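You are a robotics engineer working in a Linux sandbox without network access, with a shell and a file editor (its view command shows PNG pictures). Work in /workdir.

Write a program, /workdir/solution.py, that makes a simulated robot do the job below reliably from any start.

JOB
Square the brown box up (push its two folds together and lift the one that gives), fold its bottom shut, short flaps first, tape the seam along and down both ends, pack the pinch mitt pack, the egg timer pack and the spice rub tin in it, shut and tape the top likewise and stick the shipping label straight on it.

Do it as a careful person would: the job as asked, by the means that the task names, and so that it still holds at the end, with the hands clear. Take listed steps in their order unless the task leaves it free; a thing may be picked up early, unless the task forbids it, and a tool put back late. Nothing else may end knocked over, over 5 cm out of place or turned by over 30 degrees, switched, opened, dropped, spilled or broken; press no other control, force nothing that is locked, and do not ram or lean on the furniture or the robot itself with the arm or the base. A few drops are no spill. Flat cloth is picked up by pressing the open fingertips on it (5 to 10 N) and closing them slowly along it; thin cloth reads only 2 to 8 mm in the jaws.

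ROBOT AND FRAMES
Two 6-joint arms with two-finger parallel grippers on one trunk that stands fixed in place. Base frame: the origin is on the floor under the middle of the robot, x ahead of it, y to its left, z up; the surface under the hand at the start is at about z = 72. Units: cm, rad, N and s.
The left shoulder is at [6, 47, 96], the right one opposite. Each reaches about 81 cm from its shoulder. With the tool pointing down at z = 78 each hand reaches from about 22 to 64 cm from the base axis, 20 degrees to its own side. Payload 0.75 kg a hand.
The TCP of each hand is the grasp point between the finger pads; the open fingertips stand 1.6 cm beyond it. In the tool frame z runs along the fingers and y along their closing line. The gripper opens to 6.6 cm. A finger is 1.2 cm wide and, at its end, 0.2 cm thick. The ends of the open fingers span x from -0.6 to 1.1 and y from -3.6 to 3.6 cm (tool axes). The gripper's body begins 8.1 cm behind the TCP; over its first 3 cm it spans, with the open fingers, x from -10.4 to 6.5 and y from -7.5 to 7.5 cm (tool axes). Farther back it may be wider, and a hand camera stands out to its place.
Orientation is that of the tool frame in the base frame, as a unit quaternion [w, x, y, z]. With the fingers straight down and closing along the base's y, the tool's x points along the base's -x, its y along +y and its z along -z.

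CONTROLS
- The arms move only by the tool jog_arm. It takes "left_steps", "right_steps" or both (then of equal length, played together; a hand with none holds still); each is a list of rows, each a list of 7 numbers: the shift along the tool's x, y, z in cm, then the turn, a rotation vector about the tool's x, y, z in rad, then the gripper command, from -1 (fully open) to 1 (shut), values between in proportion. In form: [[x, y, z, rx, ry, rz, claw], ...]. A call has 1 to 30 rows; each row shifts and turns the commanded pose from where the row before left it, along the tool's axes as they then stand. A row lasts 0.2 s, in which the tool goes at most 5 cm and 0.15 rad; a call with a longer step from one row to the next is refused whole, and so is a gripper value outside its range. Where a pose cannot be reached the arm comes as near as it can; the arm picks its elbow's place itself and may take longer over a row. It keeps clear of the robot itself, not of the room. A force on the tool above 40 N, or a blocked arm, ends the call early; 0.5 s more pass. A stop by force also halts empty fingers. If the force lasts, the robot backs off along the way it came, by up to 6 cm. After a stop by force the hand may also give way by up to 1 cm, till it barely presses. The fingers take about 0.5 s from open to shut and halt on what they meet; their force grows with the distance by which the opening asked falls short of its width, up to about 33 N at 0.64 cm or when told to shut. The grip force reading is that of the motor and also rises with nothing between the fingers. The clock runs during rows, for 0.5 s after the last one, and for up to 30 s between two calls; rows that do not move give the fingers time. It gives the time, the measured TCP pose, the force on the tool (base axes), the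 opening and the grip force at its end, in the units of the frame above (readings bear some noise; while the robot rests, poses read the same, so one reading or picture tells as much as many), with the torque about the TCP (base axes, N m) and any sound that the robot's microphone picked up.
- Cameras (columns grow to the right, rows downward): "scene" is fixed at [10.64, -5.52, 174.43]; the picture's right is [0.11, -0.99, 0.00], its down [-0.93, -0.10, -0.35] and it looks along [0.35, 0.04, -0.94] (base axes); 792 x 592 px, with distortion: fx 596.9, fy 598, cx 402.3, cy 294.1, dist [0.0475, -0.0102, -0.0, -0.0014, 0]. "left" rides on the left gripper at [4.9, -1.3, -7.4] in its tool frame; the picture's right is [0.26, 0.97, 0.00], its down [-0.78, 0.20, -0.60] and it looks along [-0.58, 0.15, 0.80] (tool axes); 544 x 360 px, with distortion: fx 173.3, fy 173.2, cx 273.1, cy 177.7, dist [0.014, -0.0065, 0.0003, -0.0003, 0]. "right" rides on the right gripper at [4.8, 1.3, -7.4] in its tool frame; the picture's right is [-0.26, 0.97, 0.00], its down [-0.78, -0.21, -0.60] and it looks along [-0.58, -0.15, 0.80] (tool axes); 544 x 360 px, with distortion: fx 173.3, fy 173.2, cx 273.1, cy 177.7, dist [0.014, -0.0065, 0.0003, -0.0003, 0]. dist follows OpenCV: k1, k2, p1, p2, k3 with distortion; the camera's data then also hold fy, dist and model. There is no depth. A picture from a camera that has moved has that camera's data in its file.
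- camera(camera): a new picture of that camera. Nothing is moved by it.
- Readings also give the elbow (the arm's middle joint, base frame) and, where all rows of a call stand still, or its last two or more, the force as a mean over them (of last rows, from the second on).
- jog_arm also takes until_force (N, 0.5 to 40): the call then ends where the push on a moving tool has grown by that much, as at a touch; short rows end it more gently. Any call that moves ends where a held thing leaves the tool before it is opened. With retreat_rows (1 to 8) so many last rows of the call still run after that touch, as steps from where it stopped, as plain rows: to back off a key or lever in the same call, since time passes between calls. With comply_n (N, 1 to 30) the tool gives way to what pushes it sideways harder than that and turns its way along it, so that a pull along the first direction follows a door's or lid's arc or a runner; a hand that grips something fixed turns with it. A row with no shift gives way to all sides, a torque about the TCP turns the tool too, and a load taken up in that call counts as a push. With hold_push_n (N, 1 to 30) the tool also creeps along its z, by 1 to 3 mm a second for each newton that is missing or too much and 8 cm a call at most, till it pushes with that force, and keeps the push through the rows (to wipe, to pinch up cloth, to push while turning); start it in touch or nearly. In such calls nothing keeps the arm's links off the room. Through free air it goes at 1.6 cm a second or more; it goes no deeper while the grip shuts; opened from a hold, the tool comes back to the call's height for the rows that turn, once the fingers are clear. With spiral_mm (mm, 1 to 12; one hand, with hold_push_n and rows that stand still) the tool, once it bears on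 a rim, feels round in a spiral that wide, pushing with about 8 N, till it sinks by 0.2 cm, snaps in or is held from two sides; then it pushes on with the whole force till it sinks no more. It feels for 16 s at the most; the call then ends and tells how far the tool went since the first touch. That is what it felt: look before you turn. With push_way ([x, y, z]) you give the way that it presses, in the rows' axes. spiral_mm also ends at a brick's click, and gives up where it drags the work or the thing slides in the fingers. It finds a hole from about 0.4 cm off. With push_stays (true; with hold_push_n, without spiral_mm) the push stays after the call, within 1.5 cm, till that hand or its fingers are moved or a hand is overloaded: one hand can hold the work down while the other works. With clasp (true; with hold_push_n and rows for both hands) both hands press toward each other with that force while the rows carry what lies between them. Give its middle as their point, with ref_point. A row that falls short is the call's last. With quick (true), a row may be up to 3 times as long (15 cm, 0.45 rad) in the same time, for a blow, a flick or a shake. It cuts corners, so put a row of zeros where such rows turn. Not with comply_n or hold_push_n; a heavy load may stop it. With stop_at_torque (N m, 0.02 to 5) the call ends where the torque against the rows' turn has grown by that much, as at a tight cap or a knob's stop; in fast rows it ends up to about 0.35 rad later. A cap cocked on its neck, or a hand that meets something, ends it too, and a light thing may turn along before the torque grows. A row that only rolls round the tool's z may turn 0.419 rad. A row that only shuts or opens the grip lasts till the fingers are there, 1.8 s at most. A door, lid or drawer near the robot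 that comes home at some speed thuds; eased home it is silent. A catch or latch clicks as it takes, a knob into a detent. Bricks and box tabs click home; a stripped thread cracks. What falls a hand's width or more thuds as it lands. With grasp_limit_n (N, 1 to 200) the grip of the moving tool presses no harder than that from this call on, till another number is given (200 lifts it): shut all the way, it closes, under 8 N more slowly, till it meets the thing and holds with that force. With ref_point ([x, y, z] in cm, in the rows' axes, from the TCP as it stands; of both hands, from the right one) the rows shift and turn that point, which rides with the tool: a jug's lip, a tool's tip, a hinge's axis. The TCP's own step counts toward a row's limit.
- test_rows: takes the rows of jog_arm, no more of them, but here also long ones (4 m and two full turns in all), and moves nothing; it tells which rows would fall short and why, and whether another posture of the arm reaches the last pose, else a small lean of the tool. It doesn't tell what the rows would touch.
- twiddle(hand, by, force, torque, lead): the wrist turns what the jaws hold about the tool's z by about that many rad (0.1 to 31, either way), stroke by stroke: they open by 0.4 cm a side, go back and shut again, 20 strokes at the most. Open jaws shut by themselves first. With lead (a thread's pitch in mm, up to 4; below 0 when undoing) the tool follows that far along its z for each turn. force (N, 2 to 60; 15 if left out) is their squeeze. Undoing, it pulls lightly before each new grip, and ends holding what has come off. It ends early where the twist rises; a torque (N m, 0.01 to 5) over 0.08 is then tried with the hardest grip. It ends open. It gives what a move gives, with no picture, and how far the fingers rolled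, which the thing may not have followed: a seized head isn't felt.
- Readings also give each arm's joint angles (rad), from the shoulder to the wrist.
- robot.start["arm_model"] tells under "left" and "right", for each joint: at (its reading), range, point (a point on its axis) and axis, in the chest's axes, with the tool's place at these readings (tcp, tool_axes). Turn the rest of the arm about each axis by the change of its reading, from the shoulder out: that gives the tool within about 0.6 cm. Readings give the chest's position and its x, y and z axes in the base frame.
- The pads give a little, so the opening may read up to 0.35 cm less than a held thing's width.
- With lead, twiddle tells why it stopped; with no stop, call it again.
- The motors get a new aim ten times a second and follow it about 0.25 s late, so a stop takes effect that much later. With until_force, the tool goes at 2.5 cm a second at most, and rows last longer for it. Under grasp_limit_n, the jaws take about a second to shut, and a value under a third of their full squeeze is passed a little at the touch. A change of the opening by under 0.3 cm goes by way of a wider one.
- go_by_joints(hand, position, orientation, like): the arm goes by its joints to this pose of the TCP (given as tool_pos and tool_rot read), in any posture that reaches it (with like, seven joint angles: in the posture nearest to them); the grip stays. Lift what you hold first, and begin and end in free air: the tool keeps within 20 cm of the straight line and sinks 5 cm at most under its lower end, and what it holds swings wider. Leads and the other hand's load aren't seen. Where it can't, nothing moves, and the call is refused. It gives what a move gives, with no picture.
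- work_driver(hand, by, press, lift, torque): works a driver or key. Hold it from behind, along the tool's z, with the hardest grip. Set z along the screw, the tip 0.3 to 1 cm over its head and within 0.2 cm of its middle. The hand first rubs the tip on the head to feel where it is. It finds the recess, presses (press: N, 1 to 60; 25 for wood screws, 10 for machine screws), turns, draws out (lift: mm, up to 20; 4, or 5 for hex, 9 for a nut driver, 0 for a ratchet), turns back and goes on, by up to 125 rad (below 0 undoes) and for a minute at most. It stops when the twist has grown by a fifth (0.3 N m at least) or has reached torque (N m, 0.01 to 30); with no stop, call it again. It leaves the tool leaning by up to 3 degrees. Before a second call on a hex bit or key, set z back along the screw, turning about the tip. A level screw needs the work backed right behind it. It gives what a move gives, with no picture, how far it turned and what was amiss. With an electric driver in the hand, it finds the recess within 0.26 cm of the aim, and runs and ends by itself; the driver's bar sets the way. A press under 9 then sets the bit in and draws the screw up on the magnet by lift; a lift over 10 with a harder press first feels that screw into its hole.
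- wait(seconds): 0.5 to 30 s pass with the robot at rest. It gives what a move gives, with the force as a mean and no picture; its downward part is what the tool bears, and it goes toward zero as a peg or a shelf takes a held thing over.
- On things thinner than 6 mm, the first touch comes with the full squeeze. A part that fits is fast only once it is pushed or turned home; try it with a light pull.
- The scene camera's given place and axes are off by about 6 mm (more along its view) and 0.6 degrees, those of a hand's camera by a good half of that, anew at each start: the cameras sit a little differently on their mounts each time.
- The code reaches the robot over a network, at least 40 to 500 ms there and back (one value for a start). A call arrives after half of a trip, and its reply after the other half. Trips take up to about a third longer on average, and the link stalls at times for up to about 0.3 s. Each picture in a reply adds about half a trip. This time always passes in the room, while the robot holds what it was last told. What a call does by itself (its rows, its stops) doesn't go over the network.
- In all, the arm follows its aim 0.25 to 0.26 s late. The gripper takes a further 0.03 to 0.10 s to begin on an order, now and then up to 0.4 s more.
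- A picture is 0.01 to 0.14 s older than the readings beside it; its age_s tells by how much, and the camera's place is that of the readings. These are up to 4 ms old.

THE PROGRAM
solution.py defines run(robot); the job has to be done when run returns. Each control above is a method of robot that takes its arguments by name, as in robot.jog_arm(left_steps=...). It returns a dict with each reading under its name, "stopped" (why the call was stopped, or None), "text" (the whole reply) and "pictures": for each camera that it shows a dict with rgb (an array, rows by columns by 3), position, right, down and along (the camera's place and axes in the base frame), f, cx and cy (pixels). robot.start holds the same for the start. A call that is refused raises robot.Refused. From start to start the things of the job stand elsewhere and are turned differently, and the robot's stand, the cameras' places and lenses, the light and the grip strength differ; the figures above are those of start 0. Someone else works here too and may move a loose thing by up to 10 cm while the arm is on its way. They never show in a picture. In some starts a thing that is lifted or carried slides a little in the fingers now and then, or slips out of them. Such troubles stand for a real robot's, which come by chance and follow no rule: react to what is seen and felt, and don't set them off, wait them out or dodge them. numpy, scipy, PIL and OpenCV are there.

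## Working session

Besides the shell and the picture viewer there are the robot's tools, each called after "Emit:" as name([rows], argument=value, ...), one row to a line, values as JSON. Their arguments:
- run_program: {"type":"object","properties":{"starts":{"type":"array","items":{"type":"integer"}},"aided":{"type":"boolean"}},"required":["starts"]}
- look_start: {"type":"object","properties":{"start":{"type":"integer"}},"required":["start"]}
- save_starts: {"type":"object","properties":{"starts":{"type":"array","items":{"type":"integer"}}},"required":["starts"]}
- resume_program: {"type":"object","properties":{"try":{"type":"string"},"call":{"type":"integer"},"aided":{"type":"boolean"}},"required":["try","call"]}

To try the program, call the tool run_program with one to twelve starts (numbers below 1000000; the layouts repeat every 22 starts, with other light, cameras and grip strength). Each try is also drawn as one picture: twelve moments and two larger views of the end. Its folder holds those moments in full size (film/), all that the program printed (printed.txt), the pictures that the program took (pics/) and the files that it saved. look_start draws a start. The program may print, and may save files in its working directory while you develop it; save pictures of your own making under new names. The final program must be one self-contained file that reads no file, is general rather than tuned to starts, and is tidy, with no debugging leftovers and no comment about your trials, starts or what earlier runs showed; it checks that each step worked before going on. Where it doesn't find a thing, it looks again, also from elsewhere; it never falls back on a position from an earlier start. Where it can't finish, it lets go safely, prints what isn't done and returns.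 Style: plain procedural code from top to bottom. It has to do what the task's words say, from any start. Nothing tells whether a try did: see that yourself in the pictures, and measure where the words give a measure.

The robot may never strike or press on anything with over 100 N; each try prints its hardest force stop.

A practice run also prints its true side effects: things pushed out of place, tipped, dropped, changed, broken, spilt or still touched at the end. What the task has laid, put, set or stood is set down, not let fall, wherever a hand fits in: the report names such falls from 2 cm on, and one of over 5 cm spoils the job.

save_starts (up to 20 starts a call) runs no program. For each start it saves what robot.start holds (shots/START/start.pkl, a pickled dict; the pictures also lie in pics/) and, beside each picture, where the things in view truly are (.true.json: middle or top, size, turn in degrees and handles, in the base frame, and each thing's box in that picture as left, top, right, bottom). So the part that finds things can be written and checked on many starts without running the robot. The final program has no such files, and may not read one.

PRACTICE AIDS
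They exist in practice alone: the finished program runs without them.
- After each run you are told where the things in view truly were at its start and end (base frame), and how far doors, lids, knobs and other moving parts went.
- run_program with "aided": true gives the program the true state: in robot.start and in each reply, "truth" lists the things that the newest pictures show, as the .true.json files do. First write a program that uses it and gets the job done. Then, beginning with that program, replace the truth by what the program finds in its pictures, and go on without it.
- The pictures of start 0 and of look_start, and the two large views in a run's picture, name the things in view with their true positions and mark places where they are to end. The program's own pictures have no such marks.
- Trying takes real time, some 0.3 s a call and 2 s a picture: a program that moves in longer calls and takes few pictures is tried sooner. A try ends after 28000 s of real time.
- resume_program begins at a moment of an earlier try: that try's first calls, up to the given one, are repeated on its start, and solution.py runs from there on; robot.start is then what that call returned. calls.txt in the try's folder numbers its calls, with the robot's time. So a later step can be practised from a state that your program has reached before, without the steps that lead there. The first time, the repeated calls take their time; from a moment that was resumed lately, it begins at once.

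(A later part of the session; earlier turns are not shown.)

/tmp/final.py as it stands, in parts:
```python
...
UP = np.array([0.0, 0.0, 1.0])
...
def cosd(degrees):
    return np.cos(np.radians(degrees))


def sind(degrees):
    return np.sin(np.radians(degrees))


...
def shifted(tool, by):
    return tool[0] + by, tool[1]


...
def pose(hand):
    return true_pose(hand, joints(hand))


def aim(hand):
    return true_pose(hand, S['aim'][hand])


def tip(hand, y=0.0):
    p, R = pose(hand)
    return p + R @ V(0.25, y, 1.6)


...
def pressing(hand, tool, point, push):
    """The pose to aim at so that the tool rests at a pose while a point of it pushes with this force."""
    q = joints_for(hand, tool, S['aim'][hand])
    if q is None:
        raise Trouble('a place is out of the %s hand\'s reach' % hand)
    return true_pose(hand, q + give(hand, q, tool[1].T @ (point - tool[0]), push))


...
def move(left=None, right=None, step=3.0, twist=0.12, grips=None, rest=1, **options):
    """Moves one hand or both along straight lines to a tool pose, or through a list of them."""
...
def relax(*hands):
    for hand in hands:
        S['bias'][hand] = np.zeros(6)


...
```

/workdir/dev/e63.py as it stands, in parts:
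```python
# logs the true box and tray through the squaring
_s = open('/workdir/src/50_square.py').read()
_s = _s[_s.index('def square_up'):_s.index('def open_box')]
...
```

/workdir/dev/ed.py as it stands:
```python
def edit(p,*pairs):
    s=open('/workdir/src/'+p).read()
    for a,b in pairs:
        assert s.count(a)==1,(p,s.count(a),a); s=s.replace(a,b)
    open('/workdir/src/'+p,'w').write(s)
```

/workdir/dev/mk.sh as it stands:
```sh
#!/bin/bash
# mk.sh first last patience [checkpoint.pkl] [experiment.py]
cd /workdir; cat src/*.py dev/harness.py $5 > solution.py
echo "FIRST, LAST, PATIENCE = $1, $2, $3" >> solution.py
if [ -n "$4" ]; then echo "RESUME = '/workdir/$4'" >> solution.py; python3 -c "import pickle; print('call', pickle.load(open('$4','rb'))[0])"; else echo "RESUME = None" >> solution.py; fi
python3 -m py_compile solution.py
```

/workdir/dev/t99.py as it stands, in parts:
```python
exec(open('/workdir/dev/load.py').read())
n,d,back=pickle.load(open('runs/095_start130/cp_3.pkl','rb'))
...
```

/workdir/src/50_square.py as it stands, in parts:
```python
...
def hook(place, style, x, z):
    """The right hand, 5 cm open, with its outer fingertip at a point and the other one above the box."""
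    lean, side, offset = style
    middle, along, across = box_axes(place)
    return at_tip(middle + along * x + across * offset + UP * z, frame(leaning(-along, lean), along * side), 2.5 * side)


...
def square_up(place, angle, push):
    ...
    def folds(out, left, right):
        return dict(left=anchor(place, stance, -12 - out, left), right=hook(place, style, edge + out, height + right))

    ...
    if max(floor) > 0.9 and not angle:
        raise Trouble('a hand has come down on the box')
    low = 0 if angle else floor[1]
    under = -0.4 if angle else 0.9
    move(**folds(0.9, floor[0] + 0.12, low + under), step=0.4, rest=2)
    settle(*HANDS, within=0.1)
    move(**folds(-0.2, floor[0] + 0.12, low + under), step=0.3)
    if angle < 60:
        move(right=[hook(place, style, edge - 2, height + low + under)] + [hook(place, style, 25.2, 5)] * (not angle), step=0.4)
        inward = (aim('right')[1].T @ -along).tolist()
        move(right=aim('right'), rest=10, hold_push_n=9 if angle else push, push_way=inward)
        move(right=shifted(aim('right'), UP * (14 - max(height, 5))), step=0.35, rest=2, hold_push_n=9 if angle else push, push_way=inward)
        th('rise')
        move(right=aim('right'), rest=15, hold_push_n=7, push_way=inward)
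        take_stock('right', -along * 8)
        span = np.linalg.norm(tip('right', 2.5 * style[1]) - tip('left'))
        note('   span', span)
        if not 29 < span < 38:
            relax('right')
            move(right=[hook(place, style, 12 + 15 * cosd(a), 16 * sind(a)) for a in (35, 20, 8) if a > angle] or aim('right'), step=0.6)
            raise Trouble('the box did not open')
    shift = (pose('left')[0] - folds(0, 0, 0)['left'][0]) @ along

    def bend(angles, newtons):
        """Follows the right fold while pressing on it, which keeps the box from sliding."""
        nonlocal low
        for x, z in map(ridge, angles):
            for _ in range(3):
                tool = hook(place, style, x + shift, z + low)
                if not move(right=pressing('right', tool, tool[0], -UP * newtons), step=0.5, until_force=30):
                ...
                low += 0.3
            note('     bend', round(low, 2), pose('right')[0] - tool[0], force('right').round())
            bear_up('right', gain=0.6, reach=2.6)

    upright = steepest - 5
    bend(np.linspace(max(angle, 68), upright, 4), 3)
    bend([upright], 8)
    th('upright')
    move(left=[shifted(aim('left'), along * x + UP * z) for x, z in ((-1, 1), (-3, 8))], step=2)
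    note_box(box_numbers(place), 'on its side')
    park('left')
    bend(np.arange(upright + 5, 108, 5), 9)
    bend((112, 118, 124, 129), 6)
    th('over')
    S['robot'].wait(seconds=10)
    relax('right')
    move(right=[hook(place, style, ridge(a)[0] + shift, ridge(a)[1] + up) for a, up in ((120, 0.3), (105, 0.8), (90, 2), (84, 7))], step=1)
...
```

```bash
cd /workdir; for s in 308 22 44 307; do echo "== $s"; grep -E "WHERE|PLACE|berth|sunk|dragged|span|TROUBLE" runs/097_start$s/log.txt | sed 's/array//g; s/np.float64//g' | cut -c1-150; done
```

```text
== 308
   berth [ 42.   -10.    -1.68] -96.00000000000001 0.9753625897306972 -0.0567922464556202
   sunk {'left': (0.0), 'right': (0.1556861219649477)}
   sunk {'left': (0.0), 'right': (0.17578632161011853)}
dragged [62] l tip [42.83 -1.13 73.27] lag [ 1.03 -0.12  1.36] [-1. -1.  1.] F [ 12. -13.  -1.] gap 0.0
dragged [62] r tip [ 44.58 -24.22  73.42] lag [0.11 0.33 0.36] [ 0. -0.  0.] F [-11.  -5.  10.] gap 0.0
WHERE start    (([ 41.9, -10.1,  72.2]), -97.0) tray [38.3 20.2] lw:2 llag [-0.1  -0.05 -0.12]
PLACE [ 42.03 -10.06] -97.14527284823241 (44, 0, 90, 3) (13, -1, -3)
WHERE pushed   (([44.4, -9.3, 72.4]), -101.0) tray [38.4 20.6] lw:18 llag [ 0.92  0.94 -0.1 ]
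WHERE rise     (([44.3, -9.3, 72.4]), -102.0) tray [38.5 20.7] lw:68 llag [ 1.1   1.07 -0.1 ]
   span 33.18389199094868
WHERE held     (([44.3, -9.3, 72.4]), -102.0) tray None lw:73 llag [ 1.11  1.07 -0.1 ]
WHERE upright  (([44.2, -9.4, 72.8]), -103.0) tray None lw:93 llag [ 1.19  1.02 -0.13]
WHERE alone    (([44. , -9.3, 72.8]), -103.0) tray None lw:95 llag [-0.02 -0.01 -0.04]
WHERE 107      (([43.9, -9.5, 72.9]), -103.0) tray [38.5 20.8] lw:111 llag [-0.09  0.02 -0.08]
WHERE over     (([ 42. , -11.4,  72.2]), -102.0) tray [38.5 20.8]  llag [-0.13  0.03 -0.09]
WHERE end      (([ 41.8, -11.9,  72.2]), -101.0) tray None lw:94 llag [-0.15  0.03 -0.07]
== 22
   berth [ 42.   -10.    -1.68] -96.00000000000001 0.8160645730762521 -0.22933097831716973
   sunk {'left': (0.37822933144715876), 'right': (0.2642575441445132)}
   sunk {'left': (0.4181247509052781), 'right': (0.2840469329481863)}
dragged [63] l tip [42.94 -0.82 72.79] lag [1.17 0.21 1.28] [-1. -1.  1.] F [ 12. -12.  -1.] gap 0.0
dragged [63] r tip [ 44.48 -24.46  73.28] lag [0.03 0.03 0.33] [ 0. -0. -0.] F [-12.  -6.  13.] gap 0.0
WHERE start    (([ 41.9, -10. ,  72.2]), -96.0) tray [38.3 20.2] lw:2 llag [ 0.06  0.05 -0.11]
PLACE [42.03 -9.97] -95.88714180070595 (44, -20, 90, 0) (13, -1, -3)
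WHERE pushed   (([43.5, -7.9, 72.2]), -99.0) tray None lw:19 llag [ 2.16  2.01 -0.09]
WHERE rise     (([43.3, -7.9, 72.2]), -100.0) tray [38.7 21.9] lw:68 llag [ 2.23  1.99 -0.07]
   span 32.682942520583936
WHERE held     (([43.3, -7.9, 72.2]), -100.0) tray [38.7 21.9] lw:74 llag [ 2.24  1.99 -0.08]
WHERE upright  (([43. , -8. , 72.4]), -101.0) tray [38.7 22. ] lw:90 llag [ 2.21  1.91 -0.09]
WHERE alone    (([42.2, -7.5, 72.3]), -98.0) tray None lw:89 llag [-0.1   0.08 -0.12]
WHERE 107      (([42.1, -7.6, 72.6]), -98.0) tray [38.7 22. ] lw:107 llag [-0.18  0.1  -0.19]
WHERE over     (([ 40.5, -10.2,  72.2]), -97.0) tray None lw:135 llag [-0.23  0.1  -0.2 ]
WHERE end      (([ 40.3, -11.7,  72.2]), -96.0) tray None lw:94 llag [-0.29  0.06 -0.16]
== 44
   berth [ 42.   -11.    -1.68] -96.00000000000001 0.9762448550436318 -0.1788051704386596
   sunk {'left': (0.1670943707014345), 'right': (0.2948154672791219)}
   sunk {'left': (0.17702066905795277), 'right': (0.32455104401039137)}
dragged [62] l tip [42.92 -2.28 73.  ] lag [1.48 0.06 1.23] [-2. -1.  1.] F [ 13. -13.  -1.] gap 0.0
dragged [62] r tip [ 44.66 -25.53  73.25] lag [0.06 0.28 0.37] [ 0. -1.  0.] F [-11.  -5.  10.] gap 0.0
WHERE start    (([ 42.4, -10.8,  72.2]), -96.0) tray [38.3 20.2] lw:2 llag [-0.03  0.14 -0.09]
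PLACE [ 42.08 -11.14] -96.1104724371772 (44, 0, 90, 3) (13, -1, -3)
WHERE pushed   (([47. , -8.5, 73.6]), -103.0) tray [38.9 22.1] lw:2 llag [ 2.68  2.49 -0.08]
WHERE rise     (([48.4, -6.6, 76.2]), -105.0) tray [39.4 23.7] lw:2 llag [ 3.97  3.79 -0.07]
   span 40.08682886313367
TROUBLE 98 Trouble the box did not open [('open_box', 1524), ('square_up', 53)]
   berth [ 42.   -11.    -1.68] -96.00000000000001 0.9595621704798307 -0.25904925399985157
   sunk {'left': (0.15227223162420955), 'right': (0.2841693954862876)}
   sunk {'left': (0.1822287217464975), 'right': (0.3152588940752281)}
dragged [130] l tip [38.7  -1.65 72.99] lag [1.37 0.31 1.07] [-1. -1.  1.] F [ 11. -12.  -3.] gap 0.03
dragged [130] r tip [ 40.92 -25.17  73.28] lag [ 1.03 -0.03  0.69] [ 0. -1. -0.] F [10.  4. -0.] gap 0.02
WHERE start    (([ 42.5, -10.8,  72.2]), -95.0) tray [39.5 23.8] lw:2 llag [ 0.01  0.08 -0.03]
PLACE [ 42.18 -11.1 ] -94.8995999197218 (44, 0, 90, 3) (9, -1, -3)
WHERE pushed   (([47.5, -8.3, 72.2]), -103.0) tray None lw:19 llag [ 2.98  2.74 -0.08]
WHERE rise     (([47.7, -7.8, 72.3]), -106.0) tray [39.5 23.8] lw:66 llag [ 3.61  3.28 -0.06]
   span 33.10730186151774
WHERE held     (([47.6, -7.8, 72.2]), -106.0) tray None lw:72 llag [ 3.61  3.24 -0.07]
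WHERE upright  (([46.6, -8.2, 72.6]), -109.0) tray None lw:91 llag [ 3.25  2.76 -0.07]
WHERE alone    (([46. , -7.8, 72.6]), -106.0) tray None lw:91 llag [-0.12  0.05 -0.09]
WHERE 107      (([46. , -7.8, 72.6]), -107.0) tray None lw:106 llag [-0.16  0.08 -0.13]
WHERE over     (([ 41.8, -10.1,  72.2]), -100.0) tray [39.5 23.8]  llag [-0.21  0.08 -0.15]
WHERE end      (([ 41.7, -11.1,  72.2]), -98.0) tray None lw:93 llag [-0.24  0.11 -0.13]
== 307
   berth [ 38.   -18.    -1.57] -90.0 0.9070040956409751 -1.977320035022812
   sunk {'left': (0.2967967724459015), 'right': (0.20252560033794964)}
   sunk {'left': (0.30673787169274647), 'right': (0.22259263662664353)}
dragged [73] l tip [28.16 -9.19 72.81] lag [ 0.98 -0.12  1.05] [-1. -1.  1.] F [  8. -16.  -2.] gap 0.0
dragged [73] r tip [ 46.81 -31.59  73.35] lag [ 0.42 -0.35  0.47] [-0. -1. -1.] F [-8. -5.  9.] gap 0.0
WHERE start    (([ 37.6, -17.6,  72.2]), -88.0) tray [38.8 14.1] lw:2 llag [ 0.06  0.12 -0.05]
PLACE [ 37.93 -17.82] -88.52860573938656 (44, 0, 270, 3) (13, -1, 0)
WHERE pushed   (([ 40.3, -15.6,  72.2]), -92.0) tray [38.8 14.1] lw:18 llag [ 2.6   1.96 -0.08]
WHERE rise     (([ 40.2, -15.7,  72.2]), -93.0) tray [38.8 14.1] lw:63 llag [ 2.56  1.89 -0.09]
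   span 34.08770829972666
WHERE held     (([ 40.3, -15.8,  72.2]), -92.0) tray [38.8 14.1] lw:67 llag [ 2.57  1.89 -0.1 ]
WHERE upright  (([ 39.8, -15.8,  72.3]), -94.0) tray [38.8 14.1] lw:93 llag [ 2.52  1.82 -0.07]
WHERE alone    (([ 38.9, -15.7,  72.2]), -93.0) tray None lw:93 llag [-0.15  0.08 -0.3 ]
WHERE 107      (([ 38.8, -15.8,  72.2]), -93.0) tray [38.8 14.1] lw:109 llag [-0.22  0.16 -0.3 ]
WHERE over     (([ 37.6, -18.4,  72.2]), -90.0) tray [38.8 14.1] lw:135 llag [-0.3   0.18 -0.29]
WHERE end      (([ 37.6, -18.4,  72.2]), -90.0) tray None lw:94 llag [-0.35  0.23 -0.27]
```

```bash
cd /workdir; python3 - <<'EOF'
import sys
sys.path.insert(0,'/workdir/dev')
from ed import edit
edit('50_square.py',
 ("""        move(right=[hook(place, style, edge - 2, height + low + under)] + [hook(place, style, 25.2, 5)] * (not angle), step=0.4)
""", """        braced = pressing('left', aim('left'), tip('left'), along * (3 if angle else push - 8))
        lift = [hook(place, style, edge - 2, height + low + under)] + [hook(place, style, 25.2, 5)] * (not angle)
        move(left=braced, right=lift, step=0.4)
"""),
 ("""            relax('right')
            move(right=[hook(place, style, 12 + 15 * cosd(a), 16 * sind(a)) for a in (35, 20, 8) if a > angle] or aim('right'), step=0.6)
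""", """            relax('right')
            back = [hook(place, style, 12 + 15 * cosd(a), 16 * sind(a)) for a in (35, 20, 8) if a > angle]
            move(left=folds(0, floor[0] + 0.12, 0)['left'], right=back or aim('right'), step=0.6)
"""),
 ("""[shifted(aim('left'), along * x + UP * z) for x, z in ((-1, 1), (-3, 8))]""", """[shifted(pose('left'), along * x + UP * z) for x, z in ((-1, 1), (-3, 8))]"""))
EOF
cat src/45_survey.py; dev/mk.sh 0 2 5 "" dev/e63.py
```

```text
VIEWS = {'right': (((-4, -6, 24), 0.3), ((0, -22, 18), 0.0), ((-2, -18, 18), 1.6), ((-13, -6, 20), 1.7),
                   ((-2, 6, 22), 0.2), ((-4, -2, 22), -1.4)),
         'left': (((-6, 18, 24), 0.3), ((2, 26, 17), 0.0), ((0, 24, 18), 1.6), ((-12, 20, 20), 1.5),
                  ((-10, 14, 18), -1.4), ((2, 28, 26), -1.2))}


def measure_arms():
    """Finds the flat box and looks at it from several postures of each arm, which tells the arms' errors."""
    for hand in HANDS:
        park(hand)
    scene, usual = look('scene'), V(38, -15, -np.pi / 2)
    place = find_flat([scene], usual, (18, 24), 45)
    if place is None:
        place = look_for('flat box', 'right', find_flat, usual, 20, 45, distance=32)
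    views = [camera_against_flat(scene, place)]
    for hand in HANDS:
        for offset, roll in VIEWS[hand]:
            middle = V(place[0], place[1], TABLE) + 8 * rz(place[2])[:, 0]
            p = middle + offset
            p[0] = np.clip(p[0], 28, 44)
            for _ in range(8):
                q = pointing(hand, p, middle, roll)
                if q is not None and q[2] > 0.6:
                    break
                p = p + 3 * unit((shoulder(hand) - p) * V(0.3, 1, 0))
            travel(hand, q)
            views.append(camera_against_flat(look(hand), place))
            if views[-1]:
                place = calibrate([view for view in views if view], place)
        park(hand)
        if sum(bool(view) and view['name'] == hand for view in views) < 3:
            raise Trouble('the %s camera does not show the flat box well enough' % hand)
    note('   views', ''.join(view['name'][0] if view else '-' for view in views))
    told('flat', place)
    note_flat(place)


def find_everything():
    """Finds the things to pack, the tape gun and the label, and the tray and the leaflet that are to be kept clear of."""
    cams = [watch('right', V(64, -16, 82), 26, -150), look('scene')]
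    leaflet = find_leaflet(cams, V(64, -18, -np.pi / 2), (18, 26))
    if leaflet is not None:
        R = leaflet_axes(leaflet)
        S['room']['leaflet'] = [block(standing(leaflet)[1] + R @ V(0, 15, -3), (42, 30, 6), R)]
    note_gun(look_for('tape gun', 'right', find_gun, V(42, -53, 0), 18, distance=26))
    S['gun place'] = S['gun']
    park('right')
    near = V(41, 20, 0, TABLE + 0.4)
    cams = [watch('left', standing(near, 2)[1], 27)]
    for name in SIZES:
        place = find_thing(cams, near, 24, name)
        note_thing(name, look_for(name, 'left', find_thing, near, 24, name) if place is None else place)
    near = np.mean([S[name][:3] for name in SIZES], 0)
    tray = find_tray([watch('left', standing(near)[1], 30), look('scene')], near, 3)
    S['tray'] = look_for('tray', 'left', find_tray, near, 5, distance=30) if tray is None else tray
    S['room']['tray'] = [block(standing(S['tray'], 0.4)[1], TRAY, rz(S['tray'][2]))]
    note_label(look_for('label', 'left', find_label, V(63, 15, 0), 18))
    feet = [middle + R @ (half * (x, y, 0)) for name in ('box', 'tray', 'feeder', 'gun')
            for middle, R, half in S['room'][name] for x in (-1, 1) for y in (-1, 1)]
    S['known table'] = cv2.convexHull(np.float32(feet)[:, :2].copy())
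    park('left')
```

Emit:
run_program(starts=[308,307,22,44,130,120,128,103], aided=true)

```text
start 308: the program ran to its end; ended at 286 s after 143 calls; force stops 0; side effects: none; picture: runs/098_start308/film.png
truly, at the start (base frame, cm): pinch mitt pack middle [43.0, 27.9, 74.4], turned 145.0 degrees; brown box inside top [37.9, -9.4, 80.3], turned -104.0 degrees; egg timer pack middle [38.3, 20.2, 74.2], turned 148.0 degrees; spice rub tin middle [33.5, 12.4, 74.4], turned 148.0 degrees; shipping label middle [68.7, 14.6, 79.5], turned -86.0 degrees; brown box left wall middle [43.2, -6.7, 72.8], turned to 2.0 degrees (shut 90.0, open 0.0); brown box front bottom flap middle [33.3, -8.3, 72.2], turned to -0.0 degrees (shut 90.0, open 0.0); brown box left bottom flap middle [34.7, -4.5, 72.8], turned to 0.0 degrees (shut 90.0, open 0.0); brown box back wall middle [38.2, -26.0, 73.1], turned to 178.0 degrees (shut 90.0, open 0.0); brown box left top flap middle [51.7, -8.9, 72.8], turned to 0.0 degrees (shut 90.0, open 0.0); brown box front top flap middle [51.0, -12.8, 72.2], turned to 0.0 degrees (shut 90.0, open 0.0); brown box back bottom flap middle [29.3, -23.7, 73.1], turned to 0.0 degrees (shut 90.0, open 0.0); brown box back top flap middle [47.0, -28.3, 73.1], turned to 0.0 degrees (shut 90.0, open 0.0); prize tray middle [38.3, 20.2, 72.4], turned 148.0 degrees; red tape gun middle [41.9, -45.5, 74.9], turned -17.0 degrees; box leaflet middle [78.8, -19.0, 85.3], turned -79.0 degrees
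truly, at the end (base frame, cm): pinch mitt pack middle [43.1, 28.1, 74.4], turned 145.0 degrees; egg timer pack middle [38.4, 20.4, 74.2], turned 149.0 degrees; spice rub tin middle [33.6, 12.6, 74.4], turned 149.0 degrees; shipping label middle [68.7, 14.6, 79.5], turned -86.0 degrees; brown box right bottom flap middle [30.4, -21.0, 80.3], turned to -0.0 degrees (shut 90.0, open 0.0); brown box right wall middle [39.0, -22.5, 80.4], turned to 93.8 degrees (shut 90.0, open 0.0); brown box back bottom flap middle [32.1, -8.4, 88.5], turned to 0.0 degrees (shut 90.0, open 0.0); brown box back wall middle [41.1, -9.9, 88.5], turned to 86.2 degrees (shut 90.0, open 0.0); brown box right top flap middle [47.6, -23.9, 80.3], turned to 0.0 degrees (shut 90.0, open 0.0); brown box back top flap middle [50.1, -11.4, 88.5], turned to 0.0 degrees (shut 90.0, open 0.0); red tape gun middle [41.9, -45.5, 74.9], turned -17.0 degrees; prize tray middle [38.4, 20.5, 72.4], turned 149.0 degrees; brown box left bottom flap middle [34.4, 3.0, 80.3], turned to 0.0 degrees (shut 90.0, open 0.0); brown box front bottom flap middle [31.9, -9.5, 72.3], turned to 1.2 degrees (shut 90.0, open 0.0); brown box left wall middle [43.0, 1.6, 80.3], turned to 93.8 degrees (shut 90.0, open 0.0)
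truly, parts that move: brown box left wall turns from 90 (shut) to 0 (open) degrees: 2 at the start, 2 to 135 on the way, 93.8 at the end; brown box front bottom flap turns from 90 (shut) to 0 (open) degrees: -0 at the start, -0 to 1.8 on the way, 1.2 at the end; brown box left bottom flap turns from 90 (shut) to 0 (open) degrees: 0 at the start, 0 to 0 on the way, 0 at the end; brown box back wall turns from 90 (shut) to 0 (open) degrees: 178 at the start, 45 to 178 on the way, 86.2 at the end; brown box left top flap turns from 90 (shut) to 0 (open) degrees: 0 at the start, 0 to 0 on the way, 0 at the end; brown box front top flap turns from 90 (shut) to 0 (open) degrees: 0 at the start, 0 to 0.1 on the way, 0 at the end; brown box back bottom flap turns from 90 (shut) to 0 (open) degrees: 0 at the start, 0 to 0 on the way, 0 at the end; brown box back top flap turns from 90 (shut) to 0 (open) degrees: 0 at the start, 0 to 0 on the way, 0 at the end
The box is packed, taped and labelled.

start 307: the program ran to its end; ended at 266 s after 153 calls; force stops 0; side effects: none; picture: runs/098_start307/film.png
truly, at the start (base frame, cm): pinch mitt pack middle [42.4, 22.3, 74.4], turned 152.0 degrees; brown box inside top [40.6, -19.0, 80.3], turned -115.0 degrees; egg timer pack middle [38.8, 14.1, 74.2], turned 156.0 degrees; spice rub tin middle [35.0, 5.7, 74.4], turned 156.0 degrees; shipping label middle [64.4, 10.2, 79.5], turned -74.0 degrees; prize tray middle [38.8, 14.1, 72.4], turned 156.0 degrees; brown box left bottom flap middle [38.4, -13.6, 72.8], turned to 0.0 degrees (shut 90.0, open 0.0); brown box front bottom flap middle [36.3, -17.0, 72.2], turned to 0.0 degrees (shut 90.0, open 0.0); brown box left wall middle [46.3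, -17.2, 72.8], turned to 2.0 degrees (shut 90.0, open 0.0); brown box back bottom flap middle [29.6, -31.5, 73.1], turned to 0.0 degrees (shut 90.0, open 0.0); brown box back wall middle [37.9, -35.4, 73.1], turned to 178.0 degrees (shut 90.0, open 0.0); brown box left top flap middle [54.2, -20.9, 72.8], turned to 0.0 degrees (shut 90.0, open 0.0); brown box front top flap middle [52.9, -24.7, 72.2], turned to 0.0 degrees (shut 90.0, open 0.0); label feeder middle [66.9, 10.9, 75.7], turned -74.0 degrees; brown box back top flap middle [46.2, -39.2, 73.1], turned to 0.0 degrees (shut 90.0, open 0.0)
truly, at the end (base frame, cm): brown box middle [36.9, -19.9, 72.2], turned -89.0 degrees; pinch mitt pack middle [42.4, 22.3, 74.4], turned 152.0 degrees; egg timer pack middle [38.8, 14.1, 74.2], turned 156.0 degrees; spice rub tin middle [35.0, 5.7, 74.4], turned 156.0 degrees; shipping label middle [64.4, 10.2, 79.5], turned -74.0 degrees; brown box back bottom flap middle [27.7, -19.1, 88.5], turned to 0.0 degrees (shut 90.0, open 0.0); brown box back wall middle [36.9, -18.9, 88.5], turned to 86.4 degrees (shut 90.0, open 0.0); brown box right bottom flap middle [28.3, -31.8, 80.3], turned to -0.0 degrees (shut 90.0, open 0.0); brown box right wall middle [37.1, -31.6, 80.4], turned to 93.6 degrees (shut 90.0, open 0.0); brown box back top flap middle [46.0, -18.8, 88.5], turned to 0.4 degrees (shut 90.0, open 0.0); brown box right top flap middle [45.8, -31.5, 80.3], turned to -0.1 degrees (shut 90.0, open 0.0); brown box front bottom flap middle [27.7, -20.1, 72.2], turned to 0.1 degrees (shut 90.0, open 0.0); brown box left bottom flap middle [27.9, -7.4, 80.3], turned to 0.3 degrees (shut 90.0, open 0.0); brown box left wall middle [36.7, -7.3, 80.3], turned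 to 93.6 degrees (shut 90.0, open 0.0); prize tray middle [38.8, 14.1, 72.4], turned 156.0 degrees; brown box left top flap middle [45.4, -7.1, 80.3], turned to 0.0 degrees (shut 90.0, open 0.0)
truly, parts that move: brown box left bottom flap turns from 90 (shut) to 0 (open) degrees: 0 at the start, 0 to 0.4 on the way, 0.3 at the end; brown box front bottom flap turns from 90 (shut) to 0 (open) degrees: 0 at the start, 0 to 0.2 on the way, 0.1 at the end; brown box left wall turns from 90 (shut) to 0 (open) degrees: 2 at the start, 2 to 135 on the way, 93.6 at the end; brown box back bottom flap turns from 90 (shut) to 0 (open) degrees: 0 at the start, 0 to 0 on the way, 0 at the end; brown box back wall turns from 90 (shut) to 0 (open) degrees: 178 at the start, 45 to 178 on the way, 86.4 at the end; brown box left top flap turns from 90 (shut) to 0 (open) degrees: 0 at the start, 0 to 0 on the way, 0 at the end; brown box front top flap turns from 90 (shut) to 0 (open) degrees: 0 at the start, 0 to 0.1 on the way, 0.1 at the end; brown box back top flap turns from 90 (shut) to 0 (open) degrees: 0 at the start, 0 to 0.5 on the way, 0.4 at the end
The box is packed, taped and labelled.

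start 22: the program ran to its end; ended at 442 s after 213 calls; force stops 0; side effects: none; picture: runs/098_start22/film.png
truly, at the start (base frame, cm): brown box middle [42.2, -10.6, 72.2], turned -104.0 degrees; pinch mitt pack middle [43.0, 27.9, 74.4], turned 145.0 degrees; brown box inside top [37.9, -9.4, 80.3], turned -104.0 degrees; egg timer pack middle [38.3, 20.2, 74.2], turned 148.0 degrees; spice rub tin middle [33.5, 12.4, 74.4], turned 148.0 degrees; shipping label middle [68.7, 14.6, 79.5], turned -86.0 degrees; brown box left wall middle [43.2, -6.7, 72.8], turned to 2.0 degrees (shut 90.0, open 0.0); brown box left bottom flap middle [34.7, -4.5, 72.8], turned to 0.0 degrees (shut 90.0, open 0.0); brown box front bottom flap middle [33.3, -8.3, 72.2], turned to -0.0 degrees (shut 90.0, open 0.0); brown box left top flap middle [51.7, -8.9, 72.8], turned to 0.0 degrees (shut 90.0, open 0.0); brown box front top flap middle [51.0, -12.8, 72.2], turned to 0.0 degrees (shut 90.0, open 0.0); brown box back wall middle [38.2, -26.0, 73.1], turned to 178.0 degrees (shut 90.0, open 0.0); brown box back bottom flap middle [29.3, -23.7, 73.1], turned to 0.0 degrees (shut 90.0, open 0.0); brown box back top flap middle [47.0, -28.3, 73.1], turned to 0.0 degrees (shut 90.0, open 0.0); prize tray middle [38.3, 20.2, 72.4], turned 148.0 degrees; red tape gun middle [41.9, -45.5, 74.9], turned -17.0 degrees
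truly, at the end (base frame, cm): pinch mitt pack middle [43.1, 28.1, 74.4], turned 145.0 degrees; egg timer pack middle [38.4, 20.4, 74.2], turned 149.0 degrees; spice rub tin middle [33.6, 12.5, 74.4], turned 149.0 degrees; shipping label middle [68.7, 14.6, 79.5], turned -86.0 degrees; brown box right bottom flap middle [31.6, -23.8, 80.3], turned to 0.1 degrees (shut 90.0, open 0.0); brown box right wall middle [40.3, -25.0, 80.4], turned to 93.7 degrees (shut 90.0, open 0.0); brown box back bottom flap middle [32.9, -11.1, 88.5], turned to 0.2 degrees (shut 90.0, open 0.0); brown box back wall middle [41.9, -12.3, 88.5], turned to 86.3 degrees (shut 90.0, open 0.0); brown box right top flap middle [48.9, -26.1, 80.3], turned to 0.1 degrees (shut 90.0, open 0.0); brown box back top flap middle [51.0, -13.6, 88.5], turned to 0.1 degrees (shut 90.0, open 0.0); red tape gun middle [41.9, -45.6, 74.9], turned -18.0 degrees; prize tray middle [38.4, 20.4, 72.4], turned 149.0 degrees; brown box front bottom flap middle [32.8, -12.2, 72.3], turned to 1.2 degrees (shut 90.0, open 0.0); brown box left bottom flap middle [34.8, 0.4, 80.3], turned to 0.1 degrees (shut 90.0, open 0.0); brown box left wall middle [43.5, -0.8, 80.3], turned to 93.7 degrees (shut 90.0, open 0.0)
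truly, parts that move: brown box left wall turns from 90 (shut) to 0 (open) degrees: 2 at the start, 2 to 135 on the way, 93.7 at the end; brown box left bottom flap turns from 90 (shut) to 0 (open) degrees: 0 at the start, 0 to 0.1 on the way, 0.1 at the end; brown box front bottom flap turns from 90 (shut) to 0 (open) degrees: -0 at the start, -0 to 3.5 on the way, 1.2 at the end; brown box left top flap turns from 90 (shut) to 0 (open) degrees: 0 at the start, 0 to 0.1 on the way, 0.1 at the end; brown box front top flap turns from 90 (shut) to 0 (open) degrees: 0 at the start, 0 to 0.1 on the way, 0.1 at the end; brown box back wall turns from 90 (shut) to 0 (open) degrees: 178 at the start, 45 to 178 on the way, 86.3 at the end; brown box back bottom flap turns from 90 (shut) to 0 (open) degrees: 0 at the start, 0 to 0.2 on the way, 0.2 at the end; brown box back top flap turns from 90 (shut) to 0 (open) degrees: 0 at the start, 0 to 0.1 on the way, 0.1 at the end
Trouble: the box did not open
The box is packed, taped and labelled.

start 44: the program ran to its end; ended at 239 s after 143 calls; force stops 0; side effects: none; picture: runs/098_start44/film.png
truly, at the start (base frame, cm): brown box middle [42.2, -10.6, 72.2], turned -104.0 degrees; pinch mitt pack middle [43.0, 27.9, 74.4], turned 145.0 degrees; brown box inside top [37.9, -9.4, 80.3], turned -104.0 degrees; egg timer pack middle [38.3, 20.2, 74.2], turned 148.0 degrees; spice rub tin middle [33.5, 12.4, 74.4], turned 148.0 degrees; shipping label middle [68.7, 14.6, 79.5], turned -86.0 degrees; brown box back wall middle [38.2, -26.0, 73.1], turned to 178.0 degrees (shut 90.0, open 0.0); brown box left wall middle [43.2, -6.7, 72.8], turned to 2.0 degrees (shut 90.0, open 0.0);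 brown box front bottom flap middle [33.3, -8.3, 72.2], turned to -0.0 degrees (shut 90.0, open 0.0); brown box left bottom flap middle [34.7, -4.5, 72.8], turned to 0.0 degrees (shut 90.0, open 0.0); brown box back bottom flap middle [29.3, -23.7, 73.1], turned to 0.0 degrees (shut 90.0, open 0.0); brown box front top flap middle [51.0, -12.8, 72.2], turned to 0.0 degrees (shut 90.0, open 0.0); brown box left top flap middle [51.7, -8.9, 72.8], turned to 0.0 degrees (shut 90.0, open 0.0); brown box back top flap middle [47.0, -28.3, 73.1], turned to 0.0 degrees (shut 90.0, open 0.0); prize tray middle [38.3, 20.2, 72.4], turned 148.0 degrees; red tape gun middle [41.9, -45.5, 74.9], turned -17.0 degrees
truly, at the end (base frame, cm): brown box middle [41.5, -14.2, 72.2], turned -101.0 degrees; pinch mitt pack middle [43.0, 28.0, 74.4], turned 145.0 degrees; egg timer pack middle [38.4, 20.4, 74.2], turned 149.0 degrees; spice rub tin middle [33.6, 12.5, 74.4], turned 149.0 degrees; shipping label middle [68.7, 14.6, 79.5], turned -86.0 degrees; brown box right bottom flap middle [30.7, -24.0, 80.3], turned to 0.3 degrees (shut 90.0, open 0.0); brown box right wall middle [39.3, -25.7, 80.4], turned to 93.5 degrees (shut 90.0, open 0.0); brown box back bottom flap middle [32.8, -11.5, 88.5], turned to 0.0 degrees (shut 90.0, open 0.0); brown box back wall middle [41.7, -13.2, 88.5], turned to 86.5 degrees (shut 90.0, open 0.0); brown box right top flap middle [47.9, -27.3, 80.3], turned to 0.1 degrees (shut 90.0, open 0.0); brown box back top flap middle [50.7, -15.0, 88.5], turned to 0.0 degrees (shut 90.0, open 0.0); red tape gun middle [41.9, -45.5, 74.9], turned -17.0 degrees; prize tray middle [38.4, 20.4, 72.4], turned 149.0 degrees; brown box front bottom flap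 middle [32.6, -12.4, 72.3], turned to 1.2 degrees (shut 90.0, open 0.0); brown box left bottom flap middle [35.4, -0.1, 80.3], turned to 0.2 degrees (shut 90.0, open 0.0); brown box front top flap middle [50.5, -15.9, 72.2], turned to 0.2 degrees (shut 90.0, open 0.0)
truly, parts that move: brown box back wall turns from 90 (shut) to 0 (open) degrees: 178 at the start, 45 to 178 on the way, 86.5 at the end; brown box left wall turns from 90 (shut) to 0 (open) degrees: 2 at the start, 2 to 135 on the way, 93.5 at the end; brown box front bottom flap turns from 90 (shut) to 0 (open) degrees: -0 at the start, -0 to 4.9 on the way, 1.2 at the end; brown box left bottom flap turns from 90 (shut) to 0 (open) degrees: 0 at the start, 0 to 0.2 on the way, 0.2 at the end; brown box back bottom flap turns from 90 (shut) to 0 (open) degrees: 0 at the start, 0 to 0 on the way, 0 at the end; brown box front top flap turns from 90 (shut) to 0 (open) degrees: 0 at the start, 0 to 0.3 on the way, 0.2 at the end; brown box left top flap turns from 90 (shut) to 0 (open) degrees: 0 at the start, 0 to 0 on the way, 0 at the end; brown box back top flap turns from 90 (shut) to 0 (open) degrees: 0 at the start, 0 to 0 on the way, 0 at the end
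The box is packed, taped and labelled.

start 130: the program ran to its end; ended at 306 s after 178 calls; force stops 0; side effects: none; picture: runs/098_start130/film.png
truly, at the start (base frame, cm): brown box middle [28.3, -30.8, 72.2], turned -68.0 degrees; pinch mitt pack middle [36.7, 0.6, 74.4], turned 11.0 degrees; brown box inside top [24.1, -32.5, 80.3], turned -68.0 degrees; egg timer pack middle [34.5, 9.3, 74.2], turned 14.0 degrees; spice rub tin middle [32.2, 18.2, 74.4], turned 14.0 degrees; shipping label middle [53.8, 2.1, 79.5], turned -79.0 degrees; prize tray middle [34.5, 9.3, 72.4], turned 14.0 degrees; label feeder middle [56.3, 2.6, 75.7], turned -79.0 degrees; brown box back wall middle [34.2, -45.7, 73.1], turned to 178.0 degrees (shut 90.0, open 0.0); brown box back top flap middle [42.7, -42.3, 73.1], turned to 0.0 degrees (shut 90.0, open 0.0); brown box front top flap middle [36.8, -27.5, 72.2], turned to 0.0 degrees (shut 90.0, open 0.0); brown box right top flap middle [43.8, -46.2, 72.5], turned to -0.0 degrees (shut 90.0, open 0.0); brown box left wall middle [26.8, -27.1, 72.8], turned to 2.0 degrees (shut 90.0, open 0.0); brown box left top flap middle [34.9, -23.9, 72.8], turned to 0.0 degrees (shut 90.0, open 0.0); brown box back bottom flap middle [25.7, -49.1, 73.1], turned to 0.0 degrees (shut 90.0, open 0.0); brown box front bottom flap middle [19.8, -34.2, 72.2], turned to 0.0 degrees (shut 90.0, open 0.0)
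truly, at the end (base frame, cm): brown box middle [34.2, -22.0, 72.2], turned -90.0 degrees; pinch mitt pack middle [36.7, 0.6, 74.4], turned 11.0 degrees; egg timer pack middle [34.5, 9.3, 74.2], turned 14.0 degrees; spice rub tin middle [32.2, 18.2, 74.4], turned 14.0 degrees; shipping label middle [53.8, 2.1, 79.5], turned -79.0 degrees; brown box back wall middle [34.2, -21.0, 88.5], turned to 86.4 degrees (shut 90.0, open 0.0); brown box back bottom flap middle [25.0, -21.0, 88.5], turned to 0.0 degrees (shut 90.0, open 0.0); brown box right wall middle [34.2, -33.7, 80.4], turned to 93.6 degrees (shut 90.0, open 0.0); brown box right bottom flap middle [25.4, -33.7, 80.3], turned to -0.0 degrees (shut 90.0, open 0.0); brown box back top flap middle [43.3, -20.9, 88.5], turned to 0.4 degrees (shut 90.0, open 0.0); brown box right top flap middle [42.9, -33.7, 80.3], turned to -0.1 degrees (shut 90.0, open 0.0); brown box front bottom flap middle [25.0, -22.0, 72.2], turned to 0.1 degrees (shut 90.0, open 0.0); brown box left wall middle [34.1, -9.3, 80.3], turned to 93.6 degrees (shut 90.0, open 0.0); brown box left bottom flap middle [25.4, -9.3, 80.3], turned to 0.0 degrees (shut 90.0, open 0.0); brown box front top flap middle [43.3, -22.0, 72.2], turned to 0.1 degrees (shut 90.0, open 0.0); brown box left top flap middle [42.9, -9.3, 80.3], turned to 0.0 degrees (shut 90.0, open 0.0)
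truly, parts that move: brown box back wall turns from 90 (shut) to 0 (open) degrees: 178 at the start, 45 to 178 on the way, 86.4 at the end; brown box back top flap turns from 90 (shut) to 0 (open) degrees: 0 at the start, 0 to 0.5 on the way, 0.4 at the end; brown box front top flap turns from 90 (shut) to 0 (open) degrees: 0 at the start, 0 to 0.2 on the way, 0.1 at the end; brown box right top flap turns from 90 (shut) to 0 (open) degrees: -0 at the start, -0.1 to -0 on the way, -0.1 at the end; brown box left wall turns from 90 (shut) to 0 (open) degrees: 2 at the start, 2 to 135 on the way, 93.6 at the end; brown box left top flap turns from 90 (shut) to 0 (open) degrees: 0 at the start, 0 to 0 on the way, 0 at the end; brown box back bottom flap turns from 90 (shut) to 0 (open) degrees: 0 at the start, 0 to 0 on the way, 0 at the end; brown box front bottom flap turns from 90 (shut) to 0 (open) degrees: 0 at the start, 0 to 0.1 on the way, 0.1 at the end
The box is packed, taped and labelled.

start 120: the program ran to its end; ended at 295 s after 162 calls; force stops 0; side effects: none; picture: runs/098_start120/film.png
truly, at the start (base frame, cm): brown box middle [31.2, -16.4, 72.2], turned -64.0 degrees; pinch mitt pack middle [45.2, 24.9, 74.4], turned 136.0 degrees; brown box inside top [27.2, -18.3, 80.3], turned -64.0 degrees; egg timer pack middle [39.4, 18.0, 74.2], turned 140.0 degrees; spice rub tin middle [33.4, 11.0, 74.4], turned 140.0 degrees; shipping label middle [61.3, 15.7, 79.5], turned -102.0 degrees; brown box front top flap middle [39.5, -12.4, 72.2], turned to 0.0 degrees (shut 90.0, open 0.0); brown box left top flap middle [37.4, -9.0, 72.8], turned to 0.0 degrees (shut 90.0, open 0.0); brown box left wall middle [29.5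, -12.7, 72.8], turned to 2.0 degrees (shut 90.0, open 0.0); brown box back top flap middle [46.4, -26.8, 73.1], turned to 0.0 degrees (shut 90.0, open 0.0); brown box back wall middle [38.1, -30.8, 73.1], turned to 178.0 degrees (shut 90.0, open 0.0); brown box front bottom flap middle [23.0, -20.3, 72.2], turned to 0.0 degrees (shut 90.0, open 0.0); brown box left bottom flap middle [21.6, -16.5, 72.8], turned to 0.0 degrees (shut 90.0, open 0.0); brown box right top flap middle [47.8, -30.6, 72.5], turned to -0.0 degrees (shut 90.0, open 0.0); brown box right wall middle [39.9, -34.4, 72.5], turned to 2.0 degrees (shut 90.0, open 0.0); brown box back bottom flap middle [29.9, -34.7, 73.1], turned to 0.0 degrees (shut 90.0, open 0.0)
truly, at the end (base frame, cm): brown box middle [36.2, -19.3, 72.2], turned -89.0 degrees; pinch mitt pack middle [45.2, 24.9, 74.4], turned 136.0 degrees; egg timer pack middle [39.4, 18.0, 74.2], turned 140.0 degrees; spice rub tin middle [33.4, 11.0, 74.4], turned 140.0 degrees; shipping label middle [61.3, 15.7, 79.5], turned -102.0 degrees; brown box back bottom flap middle [27.1, -18.3, 88.5], turned to 0.0 degrees (shut 90.0, open 0.0); brown box back wall middle [36.2, -18.2, 88.5], turned to 86.3 degrees (shut 90.0, open 0.0); brown box right bottom flap middle [27.6, -31.0, 80.3], turned to 0.1 degrees (shut 90.0, open 0.0); brown box right wall middle [36.3, -30.9, 80.4], turned to 93.7 degrees (shut 90.0, open 0.0); brown box back top flap middle [45.3, -18.1, 88.5], turned to 0.4 degrees (shut 90.0, open 0.0); brown box right top flap middle [45.1, -30.8, 80.3], turned to 0.0 degrees (shut 90.0, open 0.0); brown box front bottom flap middle [27.1, -19.4, 72.3], turned to 1.2 degrees (shut 90.0, open 0.0); brown box left bottom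 flap middle [27.3, -6.7, 80.3], turned to 0.0 degrees (shut 90.0, open 0.0); red tape gun middle [39.9, -54.1, 74.9], turned 17.0 degrees; prize tray middle [39.4, 18.0, 72.4], turned 140.0 degrees; brown box left wall middle [36.1, -6.6, 80.3], turned to 93.7 degrees (shut 90.0, open 0.0)
truly, parts that move: brown box front top flap turns from 90 (shut) to 0 (open) degrees: 0 at the start, 0 to 0.1 on the way, 0.1 at the end; brown box left top flap turns from 90 (shut) to 0 (open) degrees: 0 at the start, 0 to 0 on the way, 0 at the end; brown box left wall turns from 90 (shut) to 0 (open) degrees: 2 at the start, 2 to 135 on the way, 93.7 at the end; brown box back top flap turns from 90 (shut) to 0 (open) degrees: 0 at the start, 0 to 0.5 on the way, 0.4 at the end; brown box back wall turns from 90 (shut) to 0 (open) degrees: 178 at the start, 45 to 178 on the way, 86.3 at the end; brown box front bottom flap turns from 90 (shut) to 0 (open) degrees: 0 at the start, 0 to 3.1 on the way, 1.2 at the end; brown box left bottom flap turns from 90 (shut) to 0 (open) degrees: 0 at the start, 0 to 0 on the way, 0 at the end; brown box right top flap turns from 90 (shut) to 0 (open) degrees: -0 at the start, -0.1 to -0 on the way, 0 at the end
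The box is packed, taped and labelled.

start 128: the program ran to its end; ended at 305 s after 140 calls; force stops 0; side effects: none; picture: runs/098_start128/film.png
truly, at the start (base frame, cm): brown box middle [44.0, -8.6, 72.2], turned -90.0 degrees; pinch mitt pack middle [47.0, 29.0, 74.4], turned 170.0 degrees; brown box inside top [39.6, -8.5, 80.3], turned -90.0 degrees; egg timer pack middle [46.0, 20.1, 74.2], turned 174.0 degrees; spice rub tin middle [45.0, 10.9, 74.4], turned 174.0 degrees; shipping label middle [62.2, 25.9, 79.5], turned -85.0 degrees; prize tray middle [46.0, 20.1, 72.4], turned 174.0 degrees; brown box left bottom flap middle [35.3, -4.5, 72.8], turned to 0.0 degrees (shut 90.0, open 0.0); brown box front bottom flap middle [34.9, -8.5, 72.2], turned to 0.0 degrees (shut 90.0, open 0.0); brown box left wall middle [44.1, -4.5, 72.8], turned to 2.0 degrees (shut 90.0, open 0.0); brown box back bottom flap middle [34.8, -24.5, 73.1], turned to 0.0 degrees (shut 90.0, open 0.0); brown box back wall middle [43.9, -24.5, 73.1], turned to 178.0 degrees (shut 90.0, open 0.0); brown box right bottom flap middle [35.1, -28.5, 72.5], turned to -0.0 degrees (shut 90.0, open 0.0); brown box left top flap middle [52.8, -4.6, 72.8], turned to 0.0 degrees (shut 90.0, open 0.0); brown box front top flap middle [53.2, -8.6, 72.2], turned to 0.0 degrees (shut 90.0, open 0.0); brown box right wall middle [43.9, -28.6, 72.5], turned to 2.0 degrees (shut 90.0, open 0.0)
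truly, at the end (base frame, cm): pinch mitt pack middle [47.0, 29.0, 74.4], turned 170.0 degrees; egg timer pack middle [46.0, 20.1, 74.2], turned 174.0 degrees; spice rub tin middle [45.0, 10.9, 74.4], turned 174.0 degrees; shipping label middle [62.2, 25.9, 79.5], turned -85.0 degrees; brown box right bottom flap middle [30.1, -24.1, 80.3], turned to 0.3 degrees (shut 90.0, open 0.0); brown box right wall middle [38.8, -24.7, 80.4], turned to 93.8 degrees (shut 90.0, open 0.0); brown box back bottom flap middle [30.5, -11.4, 88.5], turned to 0.0 degrees (shut 90.0, open 0.0); brown box back wall middle [39.6, -12.0, 88.5], turned to 86.2 degrees (shut 90.0, open 0.0); brown box right top flap middle [47.5, -25.2, 80.3], turned to 0.0 degrees (shut 90.0, open 0.0); brown box back top flap middle [48.7, -12.5, 88.5], turned to 0.0 degrees (shut 90.0, open 0.0); red tape gun middle [42.7, -44.6, 74.9], turned 2.0 degrees; prize tray middle [46.0, 20.1, 72.4], turned 174.0 degrees; brown box front bottom flap middle [30.4, -12.5, 72.3], turned to 1.2 degrees (shut 90.0, open 0.0); brown box left bottom flap middle [31.6, 0.2, 80.3], turned to 0.0 degrees (shut 90.0, open 0.0); brown box front top flap middle [48.6, -13.6, 72.2], turned to 0.1 degrees (shut 90.0, open 0.0); brown box left wall middle [40.3, -0.3, 80.3], turned to 93.8 degrees (shut 90.0, open 0.0)
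truly, parts that move: brown box left bottom flap turns from 90 (shut) to 0 (open) degrees: 0 at the start, 0 to 0 on the way, 0 at the end; brown box front bottom flap turns from 90 (shut) to 0 (open) degrees: 0 at the start, 0 to 4.7 on the way, 1.2 at the end; brown box left wall turns from 90 (shut) to 0 (open) degrees: 2 at the start, 2 to 135 on the way, 93.8 at the end; brown box back bottom flap turns from 90 (shut) to 0 (open) degrees: 0 at the start, 0 to 0 on the way, 0 at the end; brown box back wall turns from 90 (shut) to 0 (open) degrees: 178 at the start, 45 to 178 on the way, 86.2 at the end; brown box right bottom flap turns from 90 (shut) to 0 (open) degrees: -0 at the start, -0 to 0.3 on the way, 0.3 at the end; brown box left top flap turns from 90 (shut) to 0 (open) degrees: 0 at the start, 0 to 0 on the way, 0 at the end; brown box front top flap turns from 90 (shut) to 0 (open) degrees: 0 at the start, 0 to 0.1 on the way, 0.1 at the end
The box is packed, taped and labelled.

start 103: the program ran to its end; ended at 301 s after 144 calls; force stops 0; side effects: none; picture: runs/098_start103/film.png
truly, at the start (base frame, cm): brown box middle [41.3, -18.5, 72.2], turned -90.0 degrees; pinch mitt pack middle [50.5, 24.0, 74.4], turned 109.0 degrees; brown box inside top [36.8, -18.5, 80.3], turned -90.0 degrees; egg timer pack middle [42.2, 20.5, 74.2], turned 113.0 degrees; spice rub tin middle [33.7, 16.9, 74.4], turned 113.0 degrees; shipping label middle [64.7, 11.0, 79.5], turned -90.0 degrees; brown box left wall middle [41.3, -14.5, 72.8], turned to 2.0 degrees (shut 90.0, open 0.0); brown box left bottom flap middle [32.6, -14.5, 72.8], turned to 0.0 degrees (shut 90.0, open 0.0); brown box front bottom flap middle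 [32.2, -18.5, 72.2], turned to 0.0 degrees (shut 90.0, open 0.0); brown box left top flap middle [50.0, -14.5, 72.8], turned to 0.0 degrees (shut 90.0, open 0.0); brown box front top flap middle [50.4, -18.5, 72.2], turned to 0.0 degrees (shut 90.0, open 0.0); brown box back wall middle [41.3, -34.5, 73.1], turned to 178.0 degrees (shut 90.0, open 0.0); brown box back bottom flap middle [32.2, -34.5, 73.1], turned to 0.0 degrees (shut 90.0, open 0.0); brown box back top flap middle [50.4, -34.5, 73.1], turned to 0.0 degrees (shut 90.0, open 0.0); box leaflet middle [75.3, -21.0, 85.3], turned -90.0 degrees; red tape gun middle [43.3, -55.0, 74.9], turned 0.0 degrees
truly, at the end (base frame, cm): brown box middle [40.1, -19.0, 72.2], turned -92.0 degrees; pinch mitt pack middle [50.5, 24.0, 74.4], turned 109.0 degrees; egg timer pack middle [42.2, 20.5, 74.2], turned 113.0 degrees; spice rub tin middle [33.7, 16.9, 74.4], turned 113.0 degrees; shipping label middle [64.7, 11.0, 79.5], turned -90.0 degrees; brown box back bottom flap middle [31.1, -17.6, 88.5], turned to 0.0 degrees (shut 90.0, open 0.0); brown box right bottom flap middle [31.0, -30.3, 80.3], turned to -0.0 degrees (shut 90.0, open 0.0); brown box back wall middle [40.2, -17.9, 88.5], turned to 86.1 degrees (shut 90.0, open 0.0); brown box right wall middle [39.7, -30.6, 80.4], turned to 93.9 degrees (shut 90.0, open 0.0); brown box back top flap middle [49.3, -18.2, 88.5], turned to 0.4 degrees (shut 90.0, open 0.0); brown box right top flap middle [48.5, -30.9, 80.3], turned to -0.1 degrees (shut 90.0, open 0.0); brown box front bottom flap middle [31.0, -18.7, 72.2], turned to 1.1 degrees (shut 90.0, open 0.0); prize tray middle [42.2, 20.5, 72.4], turned 113.0 degrees; brown box left bottom flap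 middle [31.9, -6.0, 80.3], turned to 0.3 degrees (shut 90.0, open 0.0); brown box left wall middle [40.6, -6.3, 80.3], turned to 93.9 degrees (shut 90.0, open 0.0); red tape gun middle [43.3, -55.0, 74.9], turned 0.0 degrees
truly, parts that move: brown box left wall turns from 90 (shut) to 0 (open) degrees: 2 at the start, 2 to 135 on the way, 93.9 at the end; brown box left bottom flap turns from 90 (shut) to 0 (open) degrees: 0 at the start, 0 to 0.4 on the way, 0.3 at the end; brown box front bottom flap turns from 90 (shut) to 0 (open) degrees: 0 at the start, 0 to 1.1 on the way, 1.1 at the end; brown box left top flap turns from 90 (shut) to 0 (open) degrees: 0 at the start, 0 to 0 on the way, 0 at the end; brown box front top flap turns from 90 (shut) to 0 (open) degrees: 0 at the start, 0 to 0.1 on the way, 0.1 at the end; brown box back wall turns from 90 (shut) to 0 (open) degrees: 178 at the start, 45 to 178 on the way, 86.1 at the end; brown box back bottom flap turns from 90 (shut) to 0 (open) degrees: 0 at the start, 0 to 0 on the way, 0 at the end; brown box back top flap turns from 90 (shut) to 0 (open) degrees: 0 at the start, 0 to 0.5 on the way, 0.4 at the end
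The box is packed, taped and labelled.
```

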